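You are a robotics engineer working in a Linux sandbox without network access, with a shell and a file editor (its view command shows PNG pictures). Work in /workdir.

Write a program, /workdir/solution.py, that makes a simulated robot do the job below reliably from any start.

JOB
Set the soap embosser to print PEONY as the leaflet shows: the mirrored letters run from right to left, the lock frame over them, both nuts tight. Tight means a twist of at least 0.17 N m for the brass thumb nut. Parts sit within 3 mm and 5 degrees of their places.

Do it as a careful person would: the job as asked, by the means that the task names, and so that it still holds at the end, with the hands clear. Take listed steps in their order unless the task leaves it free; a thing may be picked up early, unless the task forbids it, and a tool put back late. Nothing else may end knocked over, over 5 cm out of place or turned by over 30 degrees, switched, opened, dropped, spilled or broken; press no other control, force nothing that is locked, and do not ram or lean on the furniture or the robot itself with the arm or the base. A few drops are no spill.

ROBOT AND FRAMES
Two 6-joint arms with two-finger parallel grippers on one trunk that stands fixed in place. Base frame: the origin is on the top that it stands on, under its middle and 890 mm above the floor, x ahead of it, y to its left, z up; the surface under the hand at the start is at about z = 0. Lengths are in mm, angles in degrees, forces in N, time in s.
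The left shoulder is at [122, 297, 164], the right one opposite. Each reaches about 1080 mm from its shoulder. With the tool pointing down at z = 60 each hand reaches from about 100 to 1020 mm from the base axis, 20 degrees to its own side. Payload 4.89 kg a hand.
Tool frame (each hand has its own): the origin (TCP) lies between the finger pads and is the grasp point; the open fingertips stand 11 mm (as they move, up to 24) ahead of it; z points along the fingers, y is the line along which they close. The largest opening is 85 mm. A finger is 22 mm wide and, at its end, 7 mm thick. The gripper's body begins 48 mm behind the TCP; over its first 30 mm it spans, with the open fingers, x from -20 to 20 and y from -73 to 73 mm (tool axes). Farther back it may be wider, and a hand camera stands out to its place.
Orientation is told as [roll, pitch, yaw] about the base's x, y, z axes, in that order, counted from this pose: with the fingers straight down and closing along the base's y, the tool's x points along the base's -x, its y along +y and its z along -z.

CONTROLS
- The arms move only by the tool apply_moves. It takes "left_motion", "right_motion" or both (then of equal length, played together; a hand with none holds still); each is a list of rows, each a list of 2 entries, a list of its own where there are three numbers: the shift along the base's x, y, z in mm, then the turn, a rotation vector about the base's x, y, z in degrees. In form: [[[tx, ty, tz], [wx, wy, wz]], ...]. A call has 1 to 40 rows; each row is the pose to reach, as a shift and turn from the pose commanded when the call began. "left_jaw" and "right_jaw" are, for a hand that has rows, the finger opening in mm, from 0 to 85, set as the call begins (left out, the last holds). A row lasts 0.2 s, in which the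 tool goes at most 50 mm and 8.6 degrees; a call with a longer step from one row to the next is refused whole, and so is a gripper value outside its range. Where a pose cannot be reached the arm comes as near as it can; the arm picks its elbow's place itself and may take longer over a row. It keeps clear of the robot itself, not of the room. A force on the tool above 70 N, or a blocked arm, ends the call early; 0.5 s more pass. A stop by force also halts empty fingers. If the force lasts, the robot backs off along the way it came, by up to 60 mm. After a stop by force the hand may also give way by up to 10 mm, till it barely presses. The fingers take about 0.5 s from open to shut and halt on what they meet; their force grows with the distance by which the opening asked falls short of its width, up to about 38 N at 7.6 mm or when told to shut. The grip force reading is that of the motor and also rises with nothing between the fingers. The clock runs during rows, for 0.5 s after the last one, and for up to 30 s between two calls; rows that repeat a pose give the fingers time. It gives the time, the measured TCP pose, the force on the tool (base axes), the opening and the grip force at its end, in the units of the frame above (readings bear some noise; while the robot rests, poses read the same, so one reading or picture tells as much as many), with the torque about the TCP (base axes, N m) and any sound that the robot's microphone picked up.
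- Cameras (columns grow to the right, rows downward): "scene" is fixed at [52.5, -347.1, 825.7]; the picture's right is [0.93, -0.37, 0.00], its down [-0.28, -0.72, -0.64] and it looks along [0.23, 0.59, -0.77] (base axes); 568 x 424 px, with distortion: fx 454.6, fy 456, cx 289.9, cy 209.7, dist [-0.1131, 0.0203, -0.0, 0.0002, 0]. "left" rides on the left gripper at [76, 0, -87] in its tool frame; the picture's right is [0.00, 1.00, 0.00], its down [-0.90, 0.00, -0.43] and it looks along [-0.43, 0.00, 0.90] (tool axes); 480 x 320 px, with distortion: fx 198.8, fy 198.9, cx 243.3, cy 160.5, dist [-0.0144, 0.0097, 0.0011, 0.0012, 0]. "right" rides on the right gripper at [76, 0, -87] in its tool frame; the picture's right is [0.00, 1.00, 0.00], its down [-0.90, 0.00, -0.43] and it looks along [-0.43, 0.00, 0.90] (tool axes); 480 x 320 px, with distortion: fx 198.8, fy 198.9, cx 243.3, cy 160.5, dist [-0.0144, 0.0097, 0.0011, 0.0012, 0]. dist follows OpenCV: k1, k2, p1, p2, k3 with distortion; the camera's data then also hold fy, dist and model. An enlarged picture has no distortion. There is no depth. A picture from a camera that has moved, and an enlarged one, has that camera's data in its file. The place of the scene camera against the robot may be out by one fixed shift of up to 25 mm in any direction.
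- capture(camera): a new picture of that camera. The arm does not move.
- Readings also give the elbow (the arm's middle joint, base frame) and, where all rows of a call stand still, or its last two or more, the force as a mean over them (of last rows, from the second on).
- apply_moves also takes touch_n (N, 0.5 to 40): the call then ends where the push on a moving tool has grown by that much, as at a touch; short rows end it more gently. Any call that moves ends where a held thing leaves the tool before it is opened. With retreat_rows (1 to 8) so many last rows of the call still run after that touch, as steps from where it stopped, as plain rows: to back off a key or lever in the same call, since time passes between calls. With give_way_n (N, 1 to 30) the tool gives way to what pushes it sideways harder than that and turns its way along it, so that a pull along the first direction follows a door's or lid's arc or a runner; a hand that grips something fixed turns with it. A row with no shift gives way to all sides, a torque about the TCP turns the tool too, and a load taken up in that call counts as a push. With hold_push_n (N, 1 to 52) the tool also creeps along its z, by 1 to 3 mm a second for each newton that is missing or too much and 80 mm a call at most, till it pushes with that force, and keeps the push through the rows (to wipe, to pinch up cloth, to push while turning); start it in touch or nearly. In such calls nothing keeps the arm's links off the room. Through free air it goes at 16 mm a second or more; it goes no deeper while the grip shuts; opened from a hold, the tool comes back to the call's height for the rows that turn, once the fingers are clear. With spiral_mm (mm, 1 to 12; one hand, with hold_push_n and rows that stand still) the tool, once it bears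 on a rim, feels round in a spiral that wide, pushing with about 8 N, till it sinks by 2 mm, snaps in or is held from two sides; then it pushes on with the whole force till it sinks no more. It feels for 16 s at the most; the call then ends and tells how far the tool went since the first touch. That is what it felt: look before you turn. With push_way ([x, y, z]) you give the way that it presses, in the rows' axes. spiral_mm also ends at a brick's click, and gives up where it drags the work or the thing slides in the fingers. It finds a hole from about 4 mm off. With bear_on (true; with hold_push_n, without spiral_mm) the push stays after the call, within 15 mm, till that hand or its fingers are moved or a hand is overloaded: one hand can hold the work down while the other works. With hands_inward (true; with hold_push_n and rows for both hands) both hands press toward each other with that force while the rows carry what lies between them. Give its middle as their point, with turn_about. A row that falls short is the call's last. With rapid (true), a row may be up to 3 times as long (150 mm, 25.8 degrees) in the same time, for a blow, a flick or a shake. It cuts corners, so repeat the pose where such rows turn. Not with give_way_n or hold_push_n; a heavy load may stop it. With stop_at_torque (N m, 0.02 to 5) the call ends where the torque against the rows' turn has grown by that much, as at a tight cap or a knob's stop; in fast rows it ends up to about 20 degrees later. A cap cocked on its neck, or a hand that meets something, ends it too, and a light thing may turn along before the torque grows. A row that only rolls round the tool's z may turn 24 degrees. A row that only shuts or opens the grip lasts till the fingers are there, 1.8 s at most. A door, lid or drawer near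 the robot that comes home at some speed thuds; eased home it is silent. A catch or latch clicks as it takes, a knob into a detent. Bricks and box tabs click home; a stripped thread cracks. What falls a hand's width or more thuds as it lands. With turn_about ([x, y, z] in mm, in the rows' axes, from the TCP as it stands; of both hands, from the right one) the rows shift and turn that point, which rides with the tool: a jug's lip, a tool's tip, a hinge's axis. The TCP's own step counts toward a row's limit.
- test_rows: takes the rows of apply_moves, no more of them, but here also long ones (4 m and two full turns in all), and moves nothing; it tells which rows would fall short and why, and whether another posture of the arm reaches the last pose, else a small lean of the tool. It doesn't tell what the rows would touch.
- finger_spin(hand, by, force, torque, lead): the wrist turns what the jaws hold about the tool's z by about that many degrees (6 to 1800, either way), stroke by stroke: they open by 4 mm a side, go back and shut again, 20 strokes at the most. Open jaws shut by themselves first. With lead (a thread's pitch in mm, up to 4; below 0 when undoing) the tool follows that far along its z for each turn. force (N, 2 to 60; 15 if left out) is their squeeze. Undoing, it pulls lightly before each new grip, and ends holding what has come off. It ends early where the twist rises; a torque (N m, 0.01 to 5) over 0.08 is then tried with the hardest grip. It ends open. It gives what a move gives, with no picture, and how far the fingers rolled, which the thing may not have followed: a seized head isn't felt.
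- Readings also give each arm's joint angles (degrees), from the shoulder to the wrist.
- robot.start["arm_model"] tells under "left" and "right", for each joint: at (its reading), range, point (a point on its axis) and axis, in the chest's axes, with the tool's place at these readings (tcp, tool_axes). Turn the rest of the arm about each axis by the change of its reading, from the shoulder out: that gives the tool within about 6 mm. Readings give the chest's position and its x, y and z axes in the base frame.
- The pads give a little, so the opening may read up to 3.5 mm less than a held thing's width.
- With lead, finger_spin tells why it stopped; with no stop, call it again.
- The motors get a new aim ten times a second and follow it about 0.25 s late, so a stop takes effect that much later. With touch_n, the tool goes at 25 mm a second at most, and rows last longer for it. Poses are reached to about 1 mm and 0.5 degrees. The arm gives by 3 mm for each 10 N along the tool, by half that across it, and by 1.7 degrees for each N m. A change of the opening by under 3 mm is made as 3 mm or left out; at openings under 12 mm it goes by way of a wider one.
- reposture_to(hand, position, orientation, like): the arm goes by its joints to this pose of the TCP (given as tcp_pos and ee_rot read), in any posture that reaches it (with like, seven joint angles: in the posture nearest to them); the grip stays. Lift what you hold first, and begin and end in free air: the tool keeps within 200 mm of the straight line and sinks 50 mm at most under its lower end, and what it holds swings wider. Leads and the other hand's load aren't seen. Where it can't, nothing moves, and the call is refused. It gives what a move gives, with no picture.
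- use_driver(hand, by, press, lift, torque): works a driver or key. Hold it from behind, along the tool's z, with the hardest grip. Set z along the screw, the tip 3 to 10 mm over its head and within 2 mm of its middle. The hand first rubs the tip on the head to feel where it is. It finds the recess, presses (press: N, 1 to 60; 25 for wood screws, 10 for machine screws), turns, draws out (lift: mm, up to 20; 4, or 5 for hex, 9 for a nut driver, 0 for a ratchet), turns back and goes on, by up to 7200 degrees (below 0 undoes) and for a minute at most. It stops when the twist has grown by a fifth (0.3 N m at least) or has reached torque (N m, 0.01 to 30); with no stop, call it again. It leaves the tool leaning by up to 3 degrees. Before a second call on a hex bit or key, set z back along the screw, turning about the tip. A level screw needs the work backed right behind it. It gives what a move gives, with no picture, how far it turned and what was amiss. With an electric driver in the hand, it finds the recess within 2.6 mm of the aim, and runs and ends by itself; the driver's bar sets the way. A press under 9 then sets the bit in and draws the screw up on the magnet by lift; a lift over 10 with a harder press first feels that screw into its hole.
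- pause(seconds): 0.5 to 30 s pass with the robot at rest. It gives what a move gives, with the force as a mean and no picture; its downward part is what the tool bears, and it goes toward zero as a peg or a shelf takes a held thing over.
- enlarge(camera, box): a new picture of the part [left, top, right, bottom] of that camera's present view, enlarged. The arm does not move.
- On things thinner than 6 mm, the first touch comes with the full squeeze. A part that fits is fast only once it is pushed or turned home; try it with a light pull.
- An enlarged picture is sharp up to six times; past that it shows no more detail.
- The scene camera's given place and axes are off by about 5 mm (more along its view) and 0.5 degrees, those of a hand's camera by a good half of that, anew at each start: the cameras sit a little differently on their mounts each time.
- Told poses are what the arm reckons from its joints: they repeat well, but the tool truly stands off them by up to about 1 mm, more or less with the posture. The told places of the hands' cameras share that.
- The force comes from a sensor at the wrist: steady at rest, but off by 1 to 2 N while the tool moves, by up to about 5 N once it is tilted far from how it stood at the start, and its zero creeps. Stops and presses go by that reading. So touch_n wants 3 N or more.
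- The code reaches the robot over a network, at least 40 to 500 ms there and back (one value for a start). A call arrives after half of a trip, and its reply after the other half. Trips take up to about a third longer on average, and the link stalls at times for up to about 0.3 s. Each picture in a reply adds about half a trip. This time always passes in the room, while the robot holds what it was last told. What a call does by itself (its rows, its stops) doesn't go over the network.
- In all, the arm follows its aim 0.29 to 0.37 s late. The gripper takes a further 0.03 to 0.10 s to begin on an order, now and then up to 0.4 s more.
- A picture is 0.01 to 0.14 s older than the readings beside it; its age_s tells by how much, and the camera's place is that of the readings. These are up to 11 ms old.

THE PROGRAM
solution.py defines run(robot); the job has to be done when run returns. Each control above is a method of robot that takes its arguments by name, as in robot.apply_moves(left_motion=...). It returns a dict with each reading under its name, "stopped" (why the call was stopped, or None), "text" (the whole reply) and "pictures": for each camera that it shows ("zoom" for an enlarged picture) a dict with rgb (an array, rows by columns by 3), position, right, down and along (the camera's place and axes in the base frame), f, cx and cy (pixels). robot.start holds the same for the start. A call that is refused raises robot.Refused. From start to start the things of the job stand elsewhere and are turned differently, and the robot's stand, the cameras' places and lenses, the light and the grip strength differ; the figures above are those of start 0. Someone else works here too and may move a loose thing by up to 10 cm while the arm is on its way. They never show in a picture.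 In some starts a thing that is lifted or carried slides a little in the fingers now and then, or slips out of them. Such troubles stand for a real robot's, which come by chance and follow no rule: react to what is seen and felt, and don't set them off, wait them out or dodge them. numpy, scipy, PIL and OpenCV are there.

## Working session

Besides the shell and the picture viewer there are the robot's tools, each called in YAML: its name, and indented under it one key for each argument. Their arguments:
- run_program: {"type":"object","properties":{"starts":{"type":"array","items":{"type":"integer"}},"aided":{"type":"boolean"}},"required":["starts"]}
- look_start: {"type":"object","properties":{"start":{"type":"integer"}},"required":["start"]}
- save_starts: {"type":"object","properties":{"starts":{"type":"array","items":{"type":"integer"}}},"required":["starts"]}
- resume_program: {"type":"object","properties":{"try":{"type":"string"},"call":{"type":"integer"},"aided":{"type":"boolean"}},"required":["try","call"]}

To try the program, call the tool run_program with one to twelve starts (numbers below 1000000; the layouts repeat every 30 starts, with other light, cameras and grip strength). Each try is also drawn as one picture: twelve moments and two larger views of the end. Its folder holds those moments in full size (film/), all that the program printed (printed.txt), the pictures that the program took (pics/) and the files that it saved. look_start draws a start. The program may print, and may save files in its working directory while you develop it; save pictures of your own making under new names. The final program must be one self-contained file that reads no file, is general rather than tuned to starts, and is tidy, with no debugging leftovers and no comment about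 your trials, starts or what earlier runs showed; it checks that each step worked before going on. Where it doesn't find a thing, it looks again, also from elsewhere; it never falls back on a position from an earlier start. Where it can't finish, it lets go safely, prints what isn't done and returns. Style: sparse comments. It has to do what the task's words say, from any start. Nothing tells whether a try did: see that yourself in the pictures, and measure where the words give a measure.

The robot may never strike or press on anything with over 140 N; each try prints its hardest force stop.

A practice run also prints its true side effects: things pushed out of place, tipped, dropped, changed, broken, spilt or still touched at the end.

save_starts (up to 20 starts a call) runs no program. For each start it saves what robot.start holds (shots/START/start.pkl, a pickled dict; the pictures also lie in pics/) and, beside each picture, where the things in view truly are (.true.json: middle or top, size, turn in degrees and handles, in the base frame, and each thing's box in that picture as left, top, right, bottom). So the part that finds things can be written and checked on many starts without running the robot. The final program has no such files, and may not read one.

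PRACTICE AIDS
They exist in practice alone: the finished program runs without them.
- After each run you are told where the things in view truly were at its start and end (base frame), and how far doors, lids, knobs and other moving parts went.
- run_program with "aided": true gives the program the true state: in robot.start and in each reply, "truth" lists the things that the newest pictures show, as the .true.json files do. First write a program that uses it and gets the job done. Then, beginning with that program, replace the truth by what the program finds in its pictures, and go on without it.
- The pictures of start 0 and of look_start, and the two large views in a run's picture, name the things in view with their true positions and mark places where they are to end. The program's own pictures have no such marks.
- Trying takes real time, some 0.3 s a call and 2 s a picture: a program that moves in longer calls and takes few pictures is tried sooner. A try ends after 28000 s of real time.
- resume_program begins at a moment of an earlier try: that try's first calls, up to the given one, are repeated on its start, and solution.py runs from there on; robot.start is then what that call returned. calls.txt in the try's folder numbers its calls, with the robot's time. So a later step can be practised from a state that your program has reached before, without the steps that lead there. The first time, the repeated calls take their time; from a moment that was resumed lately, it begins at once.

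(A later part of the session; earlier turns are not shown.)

```bash
cd /workdir && ls && ls dev runs | head -100 && cat build.py && cat dev/p1_model.py
```

```text
build.py
dev
lay.py
mont.py
pics
runs
shots
solution.py
start0
dev:
cal6.pkl
clear.py
core0.py
e1.py
e2.py
e3.py
e4.py
e5.py
m1.py
m2.py
m3.py
m4.py
off.py
p1_model.py
p2_vision.py
p3_hand.py
p4_job.py
p5_debug.py
sh.py
show.py
t1.py
t2.py
t3.py
t4.py
v0.py
x_side.py

runs:
002_start1
004_start3
005_start3
006_start3
007_start3
008_start3
009_start1
010_start5
011_start3
012_start3
013_start3
014_start3
015_start3
016_start3
017_start3
018_start3
019_start3
020_start3
021_start3
import re,sys
final='final' in sys.argv
src=''.join(open(f'/workdir/dev/{p}.py').read().rstrip('\n')+'\n\n' for p in ('p1_model','p2_vision','p3_hand','p4_job')).rstrip('\n')+'\n'
if final: src=re.sub(r'^ *#D .*\n','',src,flags=re.M)
else:
    src=re.sub(r'^( *)#D ',r'\1',src,flags=re.M)+open('/workdir/dev/p5_debug.py').read()
    for f in sys.argv[1:]: src+='\n'+open(f).read()
compile(src,'solution.py','exec')
open('/workdir/solution.py','w').write(src); print(len(src.split('\n')),'lines')
"""Sets the soap embosser to PEONY: letters into the pockets, lock frame over them, both nuts tight.

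Every part is located by fitting its edges to enlarged pictures of the hand cameras. A part's frame has
its origin in the middle of its underside. A hand's frame has z up and the camera on its -x side.
"""
from functools import lru_cache

import cv2
import numpy as np
from numpy.linalg import inv, norm
from scipy.ndimage import gaussian_filter1d, maximum_filter
from scipy.spatial.transform import Rotation

WORD = "PEONY"

BASE_TOP, POCKET_FLOOR, PITCH = 20.0, 14.0, 17.0
STUD_X, STUD_TOP, THREAD = 78.1, 36.3, 1.0
BOARD_TOP, RAIL_TOP = 8.0, 15.0
BLOCK_X, BODY_Y, FOOT_Y = 6.84, 9.56, 13.05
FOOT_TOP, BODY_TOP, LETTER_TOP, STROKE, CAP = 7.0, 24.2, 26.35, 0.94, 0.6
FRAME_TOP, FRAME_SEAT = 8.0, 21.0
NUT_TOP, NUT_RADIUS = 15.0, 12.5

# Strokes of the mirrored letters, in halves of a letter's width and height.
STROKES = {
    "P": [[(1, -1), (1, 1), (-.5, 1), (-1, .7), (-1, .2), (-.5, -.1), (1, -.1)]],
    "E": [[(-1, 1), (1, 1), (1, -1), (-1, -1)], [(1, 0), (-.5, 0)]],
    "O": [[(.5, 1), (-.5, 1), (-1, .6), (-1, -.6), (-.5, -1), (.5, -1), (1, -.6), (1, .6), (.5, 1)]],
    "N": [[(-1, 1), (-1, -1), (1, 1), (1, -1)]],
    "Y": [[(-1, 1), (0, 0), (1, 1)], [(0, 0), (0, -1)]],
    "T": [[(-1, 1), (1, 1)], [(0, 1), (0, -1)]],
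    "L": [[(1, 1), (1, -1), (-1, -1)]],
    "M": [[(-1, -1), (-1, 1), (0, -.1), (1, 1), (1, -1)]],
}
SAME_UPSIDE_DOWN = "ON"


# ---------------------------------------------------------------- geometry

def wrap(angle, period=360):
    return (angle + period / 2) % period - period / 2


def pose(x=0.0, y=0.0, z=0.0, yaw=0.0, pitch=0.0, roll=0.0):
    T = np.eye(4)
    T[:3, :3] = Rotation.from_euler("xyz", [roll, pitch, yaw], degrees=True).as_matrix()
    T[:3, 3] = x, y, z
    return T


def nudge(step):
    T = np.eye(4)
    T[:3, :3] = cv2.Rodrigues(np.radians(step[3:6]))[0]
    T[:3, 3] = step[:3]
    return T


def apply(T, points):
    return np.asarray(points, float) @ T[:3, :3].T + T[:3, 3]


def yaw_of(T):
    return np.degrees(np.arctan2(T[1, 0] - T[0, 1], T[0, 0] + T[1, 1]))


def tilt_of(T):
    return np.degrees(np.arccos(np.clip(T[2, 2], -1, 1)))


def apart(A, B):
    """Distance and angle between two poses."""
    D = inv(A) @ B
    return norm(D[:3, 3]), np.degrees(Rotation.from_matrix(D[:3, :3]).magnitude())


def raised(T, dz):
    return pose(z=dz) @ T


def box(T, low, high):
    return inv(T), np.array(low, float), np.array(high, float)


def hidden(eye, points, boxes):
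    """Which points lie behind one of the boxes, seen from the eye."""
    out = np.zeros(points.shape[:-1], bool)
    for into, low, high in boxes:
        start = apply(into, eye)
        ray = apply(into, points) - start + 1e-9
        a, b = (low - start) / ray, (high - start) / ray
        enter, leave = np.minimum(a, b).max(-1), np.maximum(a, b).min(-1)
        out |= (enter < leave) & (enter < 1) & (leave > 0)
    return out


# ---------------------------------------------------------------- edge models
# An edge sample is a row: point, tangent, outward direction, and the sign of the outward
# change of brightness (0 where it may be either).

def line(a, b, outward, sign, step, trim=0.0):
    a, b = np.array(a, float), np.array(b, float)
    length = norm(b - a)
    along = (b - a) / length
    s = np.linspace(trim, length - trim, max(2, int(length / step)))
    return np.c_[a + s[:, None] * along, np.tile([*along, *outward, sign], (len(s), 1))]


def rectangle(x, z, half_x, half_y, sign, step, trim):
    sides = []
    for k in (-1, 1):
        sides.append(line([x - half_x, k * half_y, z], [x + half_x, k * half_y, z], [0, k, 0], sign, step, trim))
        sides.append(line([x + k * half_x, -half_y, z], [x + k * half_x, half_y, z], [k, 0, 0], sign, step, trim))
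    return np.vstack(sides)


def ring(x, z, radius, sign, count):
    a = np.arange(count) * 2 * np.pi / count
    c, s, o = np.cos(a), np.sin(a), np.zeros(count)
    return np.c_[x + radius * c, radius * s, o + z, -s, c, o, c, s, o, o + sign]


def moved(T, edges):
    R = T[:3, :3].T
    return np.c_[apply(T, edges[:, :3]), edges[:, 3:6] @ R, edges[:, 6:9] @ R, edges[:, 9]]


@lru_cache(None)
def strokes(letter):
    paths = [np.array(path) * [4.33, 6.86] for path in STROKES[letter]]
    return [(a, b) for path in paths for a, b in zip(path, path[1:])]


def stroke_distance(letter, xy):
    out = np.inf
    for a, b in strokes(letter):
        s = np.clip((xy - a) @ (b - a) / ((b - a) @ (b - a)), 0, 1)
        out = np.minimum(out, norm(xy - a - s[..., None] * (b - a), axis=-1))
    return out


@lru_cache(None)
def letter_outline(letter):
    sides = []
    for a, b in strokes(letter):
        along = (b - a) / norm(b - a)
        across = np.array([-along[1], along[0]])
        for n in (across, -across):
            sides.append(line([*(a + STROKE * n), 0], [*(b + STROKE * n), 0], [*n, 0], 1, 0.6, 0.2))
        for end, n in ((a - CAP * along, -along), (b + CAP * along, along)):
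            sides.append(line([*(end - 0.4 * across), 0], [*(end + 0.4 * across), 0], [*n, 0], 1, 0.25))
    return np.vstack(sides)


def letter_edges(letter, eye):
    """The outline of the raised letter; it is darker than the block's top."""
    edges = letter_outline(letter).copy()
    if eye[2] < LETTER_TOP + 20:
        return edges[:0]
    facing = ((eye - edges[:, :3]) * edges[:, 6:9]).sum(1) > 0
    edges[:, 2] = np.where(facing, BODY_TOP, LETTER_TOP)
    beside = edges[:, :3] + 0.6 * edges[:, 6:9]
    ray = (eye - beside) / (eye - beside)[:, 2:]
    keep = np.ones(len(edges), bool)
    for z in np.linspace(LETTER_TOP, BODY_TOP, 4):
        xy = (beside + ray * (z - beside[:, 2:]))[:, :2]
        keep &= stroke_distance(letter, xy) > STROKE + 0.4
    inside = ([BLOCK_X, BODY_Y] - abs(xy)).min(1)
    edges[inside < 0, 9] = 0
    return edges[keep & ((inside > 0.5) | (inside < -0.7))]


BLOCK_BOXES = (([-BLOCK_X, -BODY_Y, FOOT_TOP], [BLOCK_X, BODY_Y, BODY_TOP]),
               ([-BLOCK_X, -FOOT_Y, 0.75], [BLOCK_X, FOOT_Y, FOOT_TOP]))


def block_boxes(T):
    return [box(T, [-BLOCK_X, -BODY_Y, 0], [BLOCK_X, BODY_Y, LETTER_TOP]), box(T, *BLOCK_BOXES[1])]


def block_outline(eye, rounding=0.7):
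    """The outline of a block's body and foot against what lies behind them."""
    axes, sides = np.eye(3), []
    for low, high in BLOCK_BOXES:
        middle, half = np.add(high, low) / 2, np.subtract(high, low) / 2
        for a, i, j in ((0, 1, 2), (1, 2, 0), (2, 0, 1)):
            for u, v in ((1, 1), (1, -1), (-1, 1), (-1, -1)):
                core = middle + u * axes[i] * (half[i] - rounding) + v * axes[j] * (half[j] - rounding)
                sight = eye - core
                if (u * sight[i] > 0) == (v * sight[j] > 0):
                    continue
                n = np.cross(axes[a], sight)
                n *= np.sign(u * n[i] + v * n[j]) / norm(n)
                ends = [core + rounding * n + k * half[a] * axes[a] for k in (-1, 1)]
                sides.append(line(*ends, n, 0, 0.7, 1.4))
    edges = np.vstack(sides)
    beside = edges[:, :3] + 0.7 * edges[:, 6:9]
    own = [box(np.eye(4), *b) for b in BLOCK_BOXES] + [box(np.eye(4), [-6.2, -8.2, 9], [6.2, 8.2, LETTER_TOP])]
    return edges[~hidden(eye, eye + 2 * (beside - eye), own)]


def block_model(letter):
    return lambda eye: np.vstack([letter_edges(letter, eye), block_outline(eye)])


FRAME_EDGES = np.vstack([rectangle(0, FRAME_TOP, 92, 19.7, 0, 2, 2), rectangle(0, FRAME_TOP, 42, 10.7, 1, 1.5, 1.5),
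                         ring(-STUD_X, FRAME_TOP, 3.9, 1, 24), ring(STUD_X, FRAME_TOP, 3.9, 1, 24)])
NUT_EDGES = np.vstack([ring(0, NUT_TOP, 11.75, -1, 64), ring(0, NUT_TOP, 3.33, 1, 32)])
BASE_EDGES = rectangle(0, BASE_TOP, 100, 35, 0, 2.5, 3)


def frame_model(eye):
    return FRAME_EDGES


def nut_model(eye):
    return NUT_EDGES


def frame_boxes(T):
    return [box(T, [-92.5, y, 0], [92.5, y + 10.3, FRAME_TOP]) for y in (-20.4, 10.1)] + \
           [box(T, [x, -20.4, 0], [x + 51, 20.4, FRAME_TOP]) for x in (-92.5, 41.5)]


def nut_boxes(T):
    return [box(T @ pose(yaw=a), [-12.5, -5.5, 0], [12.5, 5.5, NUT_TOP]) for a in (0, 45, 90, 135)]


def pocket(letter):
    return pose(x=(2 - WORD.index(letter)) * PITCH, z=POCKET_FLOOR)


class Assembly:
    """What has been put on the base so far, and how that looks."""

    def __init__(self):
        self.letters, self.framed, self.nuts = [], False, []

    def nut_poses(self):
        return [pose(x=side * STUD_X, z=FRAME_SEAT + FRAME_TOP) for side in self.nuts]

    def boxes(self, T):
        out = [b for c in self.letters for b in block_boxes(T @ pocket(c))]
        out += frame_boxes(T @ pose(z=FRAME_SEAT)) if self.framed else []
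        return out + [b for N in self.nut_poses() for b in nut_boxes(T @ N)]

    def model(self, eye):
        edges = [BASE_EDGES] + [ring(side * STUD_X, STUD_TOP, 2.0, 0, 24) for side in (-1, 1)]
        edges += [rectangle(pocket(c)[0, 3], BASE_TOP, 7.97, 14.18, 1, 1.5, 1.0)
                  for c in WORD if c not in self.letters]
        edges = np.vstack(edges)
        edges = [edges[~hidden(eye, edges[:, :3], self.boxes(np.eye(4)))]]
        edges += [moved(pocket(c), letter_edges(c, eye - pocket(c)[:3, 3]))[::5] for c in self.letters]
        return np.vstack(edges)
```

```bash
cd /workdir && cat dev/p2_vision.py
```

```text
# ---------------------------------------------------------------- vision

def fingertip(gap):
    """How far the fingertips stand below the TCP."""
    return np.interp(gap, [0, 19, 25, 40, 60, 85], [24.3, 24.2, 24.0, 22.7, 19.0, 11.0])


def finger_boxes(T, gap):
    tip, inner = -fingertip(gap), gap / 2 - 0.9
    out = [box(T, [-22, -75, 38], [22, 75, 120])]
    for side in (T, T @ pose(yaw=180)):
        out += [box(side, [-8.5, inner - 0.4, tip - 0.5], [8.5, inner + 9, tip + 8]),
                box(side, [-11.5, inner - 0.4, tip + 6], [11.5, inner + 10, 40]),
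                box(side, [-14, inner + 3, tip + 11], [14, inner + 21, 40]),
                box(side, [-20, inner + 3, 12], [20, 75, 40])]
    return out


class View:
    """An enlarged picture. The lens corrections are: shift, turn, focal length and centre (both in %)."""

    def __init__(self, picture, lens, blockers):
        self.rgb = picture["rgb"].astype(np.float32)
        self.told = np.eye(4)
        axes = np.array([picture["right"], picture["down"], picture["along"]]).T
        self.told[:3, :3] = Rotation.from_matrix(axes).as_matrix()
        self.told[:3, 3] = picture["position"]
        self.f = picture["f"]
        self.centre = np.array([picture["cx"], picture["cy"]]) - 0.5
        self.lens, self.blockers = lens, blockers

    @property
    def eye(self):
        return apply(self.told, self.lens[:3])

    def project(self, points, lens=None):
        lens = self.lens if lens is None else lens
        q = apply(inv(self.told @ nudge(lens)), points)
        return self.centre + self.f * ((1 + lens[6] / 100) * q[..., :2] / np.maximum(q[..., 2:], 1) + lens[7:] / 100)

    def sees(self, points, margin=3):
        uv = self.project(points)
        inside = ((uv >= margin) & (uv < np.array(self.rgb.shape[1::-1]) - margin)).all(-1)
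        return inside & ~hidden(self.eye, points, self.blockers)

    def sample(self, uv):
        uv = uv.astype(np.float32)
        return cv2.remap(self.rgb, uv[..., 0], uv[..., 1], cv2.INTER_LINEAR, borderMode=cv2.BORDER_REPLICATE)

    def flatten(self, T, half_x, half_y, res):
        """The picture laid onto the xy plane of T (columns along x): colours, points, and what is in view."""
        x, y = np.meshgrid(*[np.arange(-int(h / res), int(h / res) + 1) * res for h in (half_x, half_y)])
        points = apply(T, np.dstack([x, y, 0 * x]))
        blur = 0.4 * res * self.f / norm(T[:3, 3] - self.eye)
        uv = self.project(points).astype(np.float32)
        rgb = cv2.GaussianBlur(self.rgb, (0, 0), blur) if blur > 0.6 else self.rgb
        flat = cv2.remap(rgb, uv[..., 0], uv[..., 1], cv2.INTER_LINEAR, borderMode=cv2.BORDER_REPLICATE)
        return flat, points, self.sees(points)

    def trace(self, model, T, reach):
        """For each visible sample of the model, the strongest edge within reach (mm) across it."""
        local = model(apply(inv(T), self.eye))
        local = local[self.sees(apply(T, local[:, :3]))]
        if len(local) == 0:
            return None
        edges = moved(T, local)
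        uv = self.project(edges[:, :3])
        along = self.project(edges[:, :3] + 0.1 * edges[:, 3:6]) - uv
        along /= norm(along, axis=1)[:, None] + 1e-9
        across = np.c_[-along[:, 1], along[:, 0]]
        outward = self.project(edges[:, :3] + 0.1 * edges[:, 6:9]) - uv
        across *= np.where((outward * across).sum(1) < 0, -1, 1)[:, None]
        scale = self.f / norm(edges[:, :3] - self.eye, axis=1)
        width = np.maximum(reach * scale, 1.5)[:, None]
        s = np.arange(-np.ceil(width.max()) - 3, np.ceil(width.max()) + 3.1, 0.5)
        profile = sum(self.sample(uv[:, None] + s[None, :, None] * across[:, None] + k * along[:, None])
                      for k in (-1.5, 0, 1.5)) / 3
        slope = 2 * gaussian_filter1d(profile, 1.8, axis=1, order=1)
        sign = local[:, 9:]
        strength = np.where(sign == 0, norm(slope, axis=2) / 3 ** 0.5, sign * slope.mean(2))
        peak = (strength >= np.roll(strength, 1, 1)) & (strength > np.roll(strength, -1, 1)) & (abs(s) <= width)
        merit = np.where(peak, np.sqrt(np.maximum(strength, 0)) * np.exp(-0.5 * (s / width) ** 2), 0)
        k, rows = merit.argmax(1).clip(1, len(s) - 2), np.arange(len(uv))
        a, b, c = strength[rows, k - 1], strength[rows, k], strength[rows, k + 1]
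        offset = s[k] + 0.25 * np.clip((a - c) / (a - 2 * b + c - 1e-9), -1, 1)
        found = (merit.max(1) > 0) & (b > 0.8 + 0.012 * profile[rows, k].mean(1))
        return Trace(self, local[:, :3], uv + offset[:, None] * across, across, 0.3 + 0.05 * scale, scale, found)


class Trace:
    """Edges found in one view, each paired with its point of the model."""

    def __init__(self, view, points, uv, across, noise, scale, found):
        self.view, self.directions = view, across.T @ across
        self.points, self.uv, self.across = points[found], uv[found], across[found]
        self.noise, self.scale = noise[found], scale[found]

    def misses(self, T, lens=None):
        return ((self.view.project(apply(T, self.points), lens) - self.uv) * self.across).sum(1) / self.noise


def adjust(misses, x, sigma, spread):
    """Robust least squares on the misses, with the prior x = 0 +- sigma."""
    for _ in range(4):
        r = misses(x)
        J = np.array([misses(x + 1e-3 * e) - r for e in np.eye(len(x))]).T / 1e-3
        w = 0.15 / (1 + (r / spread) ** 2)
        x = x - np.linalg.solve(J.T @ (w[:, None] * J) + np.diag(sigma ** -2), J.T @ (w * r) + x / sigma ** 2)
    return x


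def support(traces, T):
    """The share of the visible model that has an edge where it belongs, in the direction where that is least."""
    shares = []
    for t in traces:
        good = t.across[abs(t.misses(T)) * t.noise < 0.6 + 0.25 * t.scale]
        shares.append(np.linalg.eigvals(np.linalg.solve(t.directions + 2 * np.eye(2), good.T @ good)).real.min())
    return np.mean(shares)


def fit(views, model, start, sigma, reaches=(2.0, 1.0, 0.5, 0.3)):
    """The pose near start (+- sigma, in its own axes) at which the model fits the views, and its support."""
    x, sigma = np.zeros(6), np.array(sigma, float)
    for reach in reaches:
        traces = [t for t in (v.trace(model, start @ nudge(x), reach) for v in views) if t]
        if sum(len(t.uv) for t in traces) < 12:
            return start, 0.0
        spread = np.concatenate([np.maximum(1, 0.35 * reach * t.scale / t.noise) for t in traces])
        x = adjust(lambda y: np.concatenate([t.misses(start @ nudge(y)) for t in traces]), x, sigma, spread)
    return start @ nudge(x), support(traces, start @ nudge(x))


def best(fits):
    return max(fits, key=lambda f: f[1])


def calibrate(views, model, start):
    """The camera's corrections and the base's pose, from views of the base at several turns and heights."""
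    sigma = np.array([5, 5, 0.01, 0.05, 0.05, 3, 3, 3, 5, 0.5, 0.5, 0.5, 1.0, 0.5, 0.5])
    x = np.r_[np.zeros(6), views[0].lens]
    for reach in (5, 3, 1.5, 0.8, 0.5, 0.3):
        traces = [t for t in (v.trace(model, start @ nudge(x), reach) for v in views) if t]
        spread = np.concatenate([np.maximum(1, 0.35 * reach * t.scale / t.noise) for t in traces])
        x = adjust(lambda y: np.concatenate([t.misses(start @ nudge(y), y[6:]) for t in traces]), x, sigma, spread)
        for v in views:
            v.lens = x[6:]
    return x[6:], start @ nudge(x), support(traces, start @ nudge(x))


def peaks(score, size, count, least):
    rows, cols = np.nonzero((score == maximum_filter(score, size)) & (score > least))
    order = np.argsort(-score[rows, cols])[:count]
    return list(zip(rows[order], cols[order]))


def search(view, edges, centre, half, res, yaws, count=3):
    """Likely poses of a level part: its edges, all at one height, matched by direction over an area."""
    top = np.median(edges[:, 2])
    edges = edges[abs(edges[:, 2] - top) < 1]
    flat, points, seen = view.flatten(raised(pose(*centre), top), *half, res)
    flat = cv2.GaussianBlur(flat, (0, 0), 0.7)
    gradient = cv2.Sobel(flat, cv2.CV_32F, 1, 0) / 8 + 1j * cv2.Sobel(flat, cv2.CV_32F, 0, 1) / 8
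    field = (gradient ** 2).mean(2) / ((abs(gradient) ** 2).mean(2) + (1.5 + 0.02 * flat.mean(2)) ** 2)
    field = (field * cv2.erode(seen.astype(np.uint8), np.ones((3, 3)))).astype(np.complex64)
    weight = 1 / ((edges[:, 6:8] @ edges[:, 6:8].T) ** 2).sum(1) / 2
    radius = int(norm(edges[:, :2], axis=1).max() / res) + 2
    best, best_yaw = np.full(seen.shape, -1.0), np.zeros(seen.shape)
    for yaw in yaws:
        turned = moved(pose(yaw=yaw), edges)
        kernel = np.zeros((2 * radius + 1,) * 2, np.complex64)
        cols, rows = (np.round(turned[:, :2] / res).astype(int) + radius).T
        np.add.at(kernel, (rows, cols), weight * (turned[:, 6] + 1j * turned[:, 7]) ** 2)
        score = sum(cv2.filter2D(part(field).copy(), -1, part(kernel).copy(), borderType=cv2.BORDER_CONSTANT)
                    for part in (np.real, np.imag))
        best_yaw[score > best] = yaw
        best = np.maximum(best, score)
    return [pose(*points[p][:2], centre[2], best_yaw[p]) for p in peaks(best, int(12 / res), count, 0.1)]


def ink(rgb):
    """Two measures of a letter's paint: dark, and purple."""
    r, g, b = np.moveaxis(rgb, -1, 0)
    return [-g, (r + b - 2 * g) / (r + g + b + 30)]


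@lru_cache(None)
def letter_template(letter):
    xy = np.dstack(np.meshgrid(np.arange(-12, 13) * 0.5, np.arange(-18, 19) * 0.5))
    return np.clip((STROKE + 0.7 - stroke_distance(letter, xy)) / 1.0, 0, 1).astype(np.float32)


def read_letter(view, centre):
    """The letter that shows best on an upright block near centre: (score, letter, pose)."""
    flat, _, _ = view.flatten(raised(pose(*centre), (BODY_TOP + LETTER_TOP) / 2), 20, 20, 0.5)
    channels, best = np.dstack(ink(flat)), (-1.0, None, None)
    for yaw in range(0, 360, 6):
        R = pose(yaw=yaw)[:2, :2]
        turned = cv2.warpAffine(channels, np.c_[R, 40 - R @ [22, 28]], (45, 57), None,
                                cv2.INTER_LINEAR | cv2.WARP_INVERSE_MAP)
        for letter in STROKES:
            score = sum(cv2.matchTemplate(turned[..., k].copy(), letter_template(letter), cv2.TM_CCOEFF_NORMED)
                        for k in (0, 1)) / 2
            _, top, _, at = cv2.minMaxLoc(score)
            if top > best[0]:
                best = top, letter, pose(*centre, yaw) @ pose(*(np.array(at) - 10) * 0.5)
    return best


def spot_letters(view, centre, half):
    """All upright blocks in an area: a list of (score, letter, pose)."""
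    flat, points, seen = view.flatten(raised(pose(*centre), BODY_TOP), *half, 0.7)
    dark, purple = ink(cv2.GaussianBlur(flat, (0, 0), 0.7))
    disc = cv2.getStructuringElement(cv2.MORPH_ELLIPSE, (9, 9))
    pale = cv2.morphologyEx(-dark, cv2.MORPH_CLOSE, disc)
    lines = (pale + dark) / (pale + 20) * cv2.morphologyEx(purple, cv2.MORPH_TOPHAT, disc) * seen
    score = cv2.GaussianBlur(lines, (0, 0), 7)
    found = [read_letter(view, [*points[p][:2], centre[2]]) for p in peaks(score, 15, 20, 0.1 * score.max())]
    return sorted([f for f in found if f[0] > 0.55], key=lambda f: -f[0])


def brassy(view, T):
    """How much more yellow a nut's top is than what lies around it."""
    def yellow(radius, z):
        r, g, b = view.sample(view.project(apply(T, ring(0, z, radius, 0, 24)[:, :3]))[None])[0].T
        return np.median((r + g - 2 * b) / (r + g + b + 10))
    return yellow(7.5, NUT_TOP) - yellow(20, NUT_TOP)
```

```bash
cd /workdir && cat dev/p3_hand.py
```

```text
# ---------------------------------------------------------------- motion

WRIST_RANGE, WRIST_OFFSET = 168, 134
NEAREST, FARTHEST = 235, 930


class Trouble(Exception):
    """A step did not work out."""


class Hand:
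    """One arm. A place is x, y, z, yaw, pitch, roll, with the yaw counted on as the wrist turns."""

    def __init__(self, robot, side, readings):
        self.robot, self.side, self.readings = robot, side, readings
        self.sign = 1 if side == "left" else -1
        self.axis = np.add(robot.start["arm_model"][side]["point"][0], robot.start["chest position"])[:2]
        self.lens, self.parked = np.zeros(9), False
        self.part, self.held = None, None
        self.whole = View(robot.start["pictures"][side], self.lens, [])
        self.camera = inv(self.T) @ self.whole.told

    def call(self, control, **arguments):
        reply = getattr(self.robot, control)(**arguments)
        self.readings.update(reply)
        return reply

    def reading(self, name):
        return self.readings[f"{self.side}_{name}"]

    @property
    def gap(self):
        return self.reading("finger_gap")

    @property
    def place(self):
        roll, pitch, yaw = self.reading("ee_rot")
        joints = self.reading("joint angles")
        turned = self.sign * (joints[6] - joints[0])
        return np.r_[self.reading("tcp_pos"), turned + wrap(yaw - turned), pitch, roll]

    @property
    def T(self):
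        return pose(*self.place)

    def easy_yaw(self, xy):
        """The yaw at which the wrist is in the middle of its range."""
        x, y = xy - self.axis
        return np.degrees(np.arctan2(y, x) + self.sign * np.arcsin(min(1, WRIST_OFFSET / np.hypot(x, y))))

    def place_of(self, T):
        roll, pitch, yaw = Rotation.from_matrix(T[:3, :3]).as_euler("xyz", degrees=True)
        easy = self.easy_yaw(T[:2, 3])
        return np.r_[T[:3, 3], easy + wrap(yaw - easy), pitch, roll]

    def strain(self, T):
        """How awkward a pose is; over 100 where it is out of range."""
        twist = abs(wrap(yaw_of(T) - self.easy_yaw(T[:2, 3])))
        distance = norm(T[:2, 3] - self.axis)
        out = twist > WRIST_RANGE or not NEAREST < distance < FARTHEST
        overhang = max(0, apply(T, [[-95, 0, 0], [0, -70, 0], [0, 70, 0]])[:, 0].max() - 410)
        return 100 * out + (twist / WRIST_RANGE) ** 4 + overhang / 20 + max(0, distance - 750) / 100

    def path(self, goals, step, turn, ease=False):
        places = [self.place]
        for goal in map(self.place_of, goals):
            start = places[-1]
            length = max(norm((goal - start)[:3]) / step, norm((goal - start)[3:]) / turn)
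            s = np.linspace(0, 1, int(length * (1.5 if ease else 1)) + 2)[1:, None]
            part = start + (3 * s ** 2 - 2 * s ** 3 if ease else s) * (goal - start)
            least = min(norm(start[:2] - self.axis), norm(goal[:2] - self.axis), NEAREST + 40)
            out = part[:, :2] - self.axis
            part[:, :2] = self.axis + out * np.maximum(1, least / norm(out, axis=1))[:, None]
            places += list(part)
        return places[1:]

    def rows(self, places):
        T = self.T
        turns = [Rotation.from_matrix(pose(*p)[:3, :3] @ T[:3, :3].T).as_rotvec(degrees=True) for p in places]
        return {f"{self.side}_motion": [[(p[:3] - T[:3, 3]).tolist(), w.tolist()] for p, w in zip(places, turns)]}

    def reaches(self, *goals):
        try:
            return "would fall short" not in self.robot.test_rows(**self.rows(self.path(goals, 250, 70)))["text"]
        except self.robot.Refused:
            return False

    def play(self, places, jaw=None, **options):
        """Moves through the places; tells whether something stopped the move."""
        if jaw is not None:
            options[f"{self.side}_jaw"] = jaw
        self.parked = False
        for first in range(0, len(places), 40):
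            stopped = self.call("apply_moves", **self.rows(places[first:first + 40]), **options)["stopped"]
            if self.part and self.gap < self.part.width / 2:
                self.part = None
                raise Trouble("it slipped out of the fingers")
            if stopped:
                return True
        return False

    def move(self, *goals, jaw=None):
        stopped = self.play(self.path(goals, 42, 7.5, ease=True), jaw)
        if stopped or apart(self.T, goals[-1])[0] > 8:
            raise Trouble(f"the {self.side} arm did not get there: {self.readings['stopped']}")

    def feel(self, goal, step, force=5.0):
        """Moves slowly; tells whether it touched something."""
        return self.play(self.path([goal], step, 1.0), touch_n=force)

    def grip(self, jaw):
        self.play([self.place] * 4, jaw)

    def rise(self, height):
        if self.place[2] < height - 2:
            self.move(raised(self.T, height - self.place[2]))

    def travel(self, goal, height, jaw=None):
        """Goes to goal, never across lower than height."""
        self.rise(height)
        self.move(raised(goal, max(0, height - goal[2, 3])), *([goal] if goal[2, 3] < height else []), jaw=jaw)

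    def square_up(self, goal, slack):
        """Turns too small for the wrist to follow are made by turning away and back."""
        for _ in range(3):
            miss = wrap(yaw_of(goal) - yaw_of(self.T))
            if abs(miss) < slack:
                break
            if abs(miss) < 1.2:
                self.move(self.T @ pose(yaw=-np.sign(miss) * 1.5))
            self.move(goal)

    def park(self):
        if not self.parked:
            self.rise(120)
            x, y, z = self.place[:3]
            self.move(pose(min(x, 360), y, max(z, 340), self.place[3]) if x < 400 else pose(x, y, max(z, 340)),
                      pose(400, self.sign * 286, 400), pose(330, self.sign * 250, 640))
            self.parked = True

    def look(self, T, half_x, half_y, top=0.0):
        """An enlarged picture of the box of that size standing on T."""
        corners = [[x * half_x, y * half_y, z] for x in (-1, 1) for y in (-1, 1) for z in (0, top)]
        q = apply(inv(self.T @ self.camera @ nudge(self.lens)), apply(T, corners))
        size = np.array(self.whole.rgb.shape[1::-1])
        uv = np.clip(self.whole.centre + self.whole.f * q[:, :2] / np.maximum(q[:, 2:], 1), 0, size)
        half = size / 2 * np.clip((np.ptp(uv, axis=0) / size).max(), 1 / 6, 1)
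        middle = np.clip((uv.min(0) + uv.max(0)) / 2, half, size - half)
        area = np.r_[middle - half, middle + half].round().astype(int).tolist()
        picture = self.call("enlarge", camera=self.side, box=area)["pictures"]["zoom"]
        return View(picture, self.lens, finger_boxes(self.T, self.gap))
```

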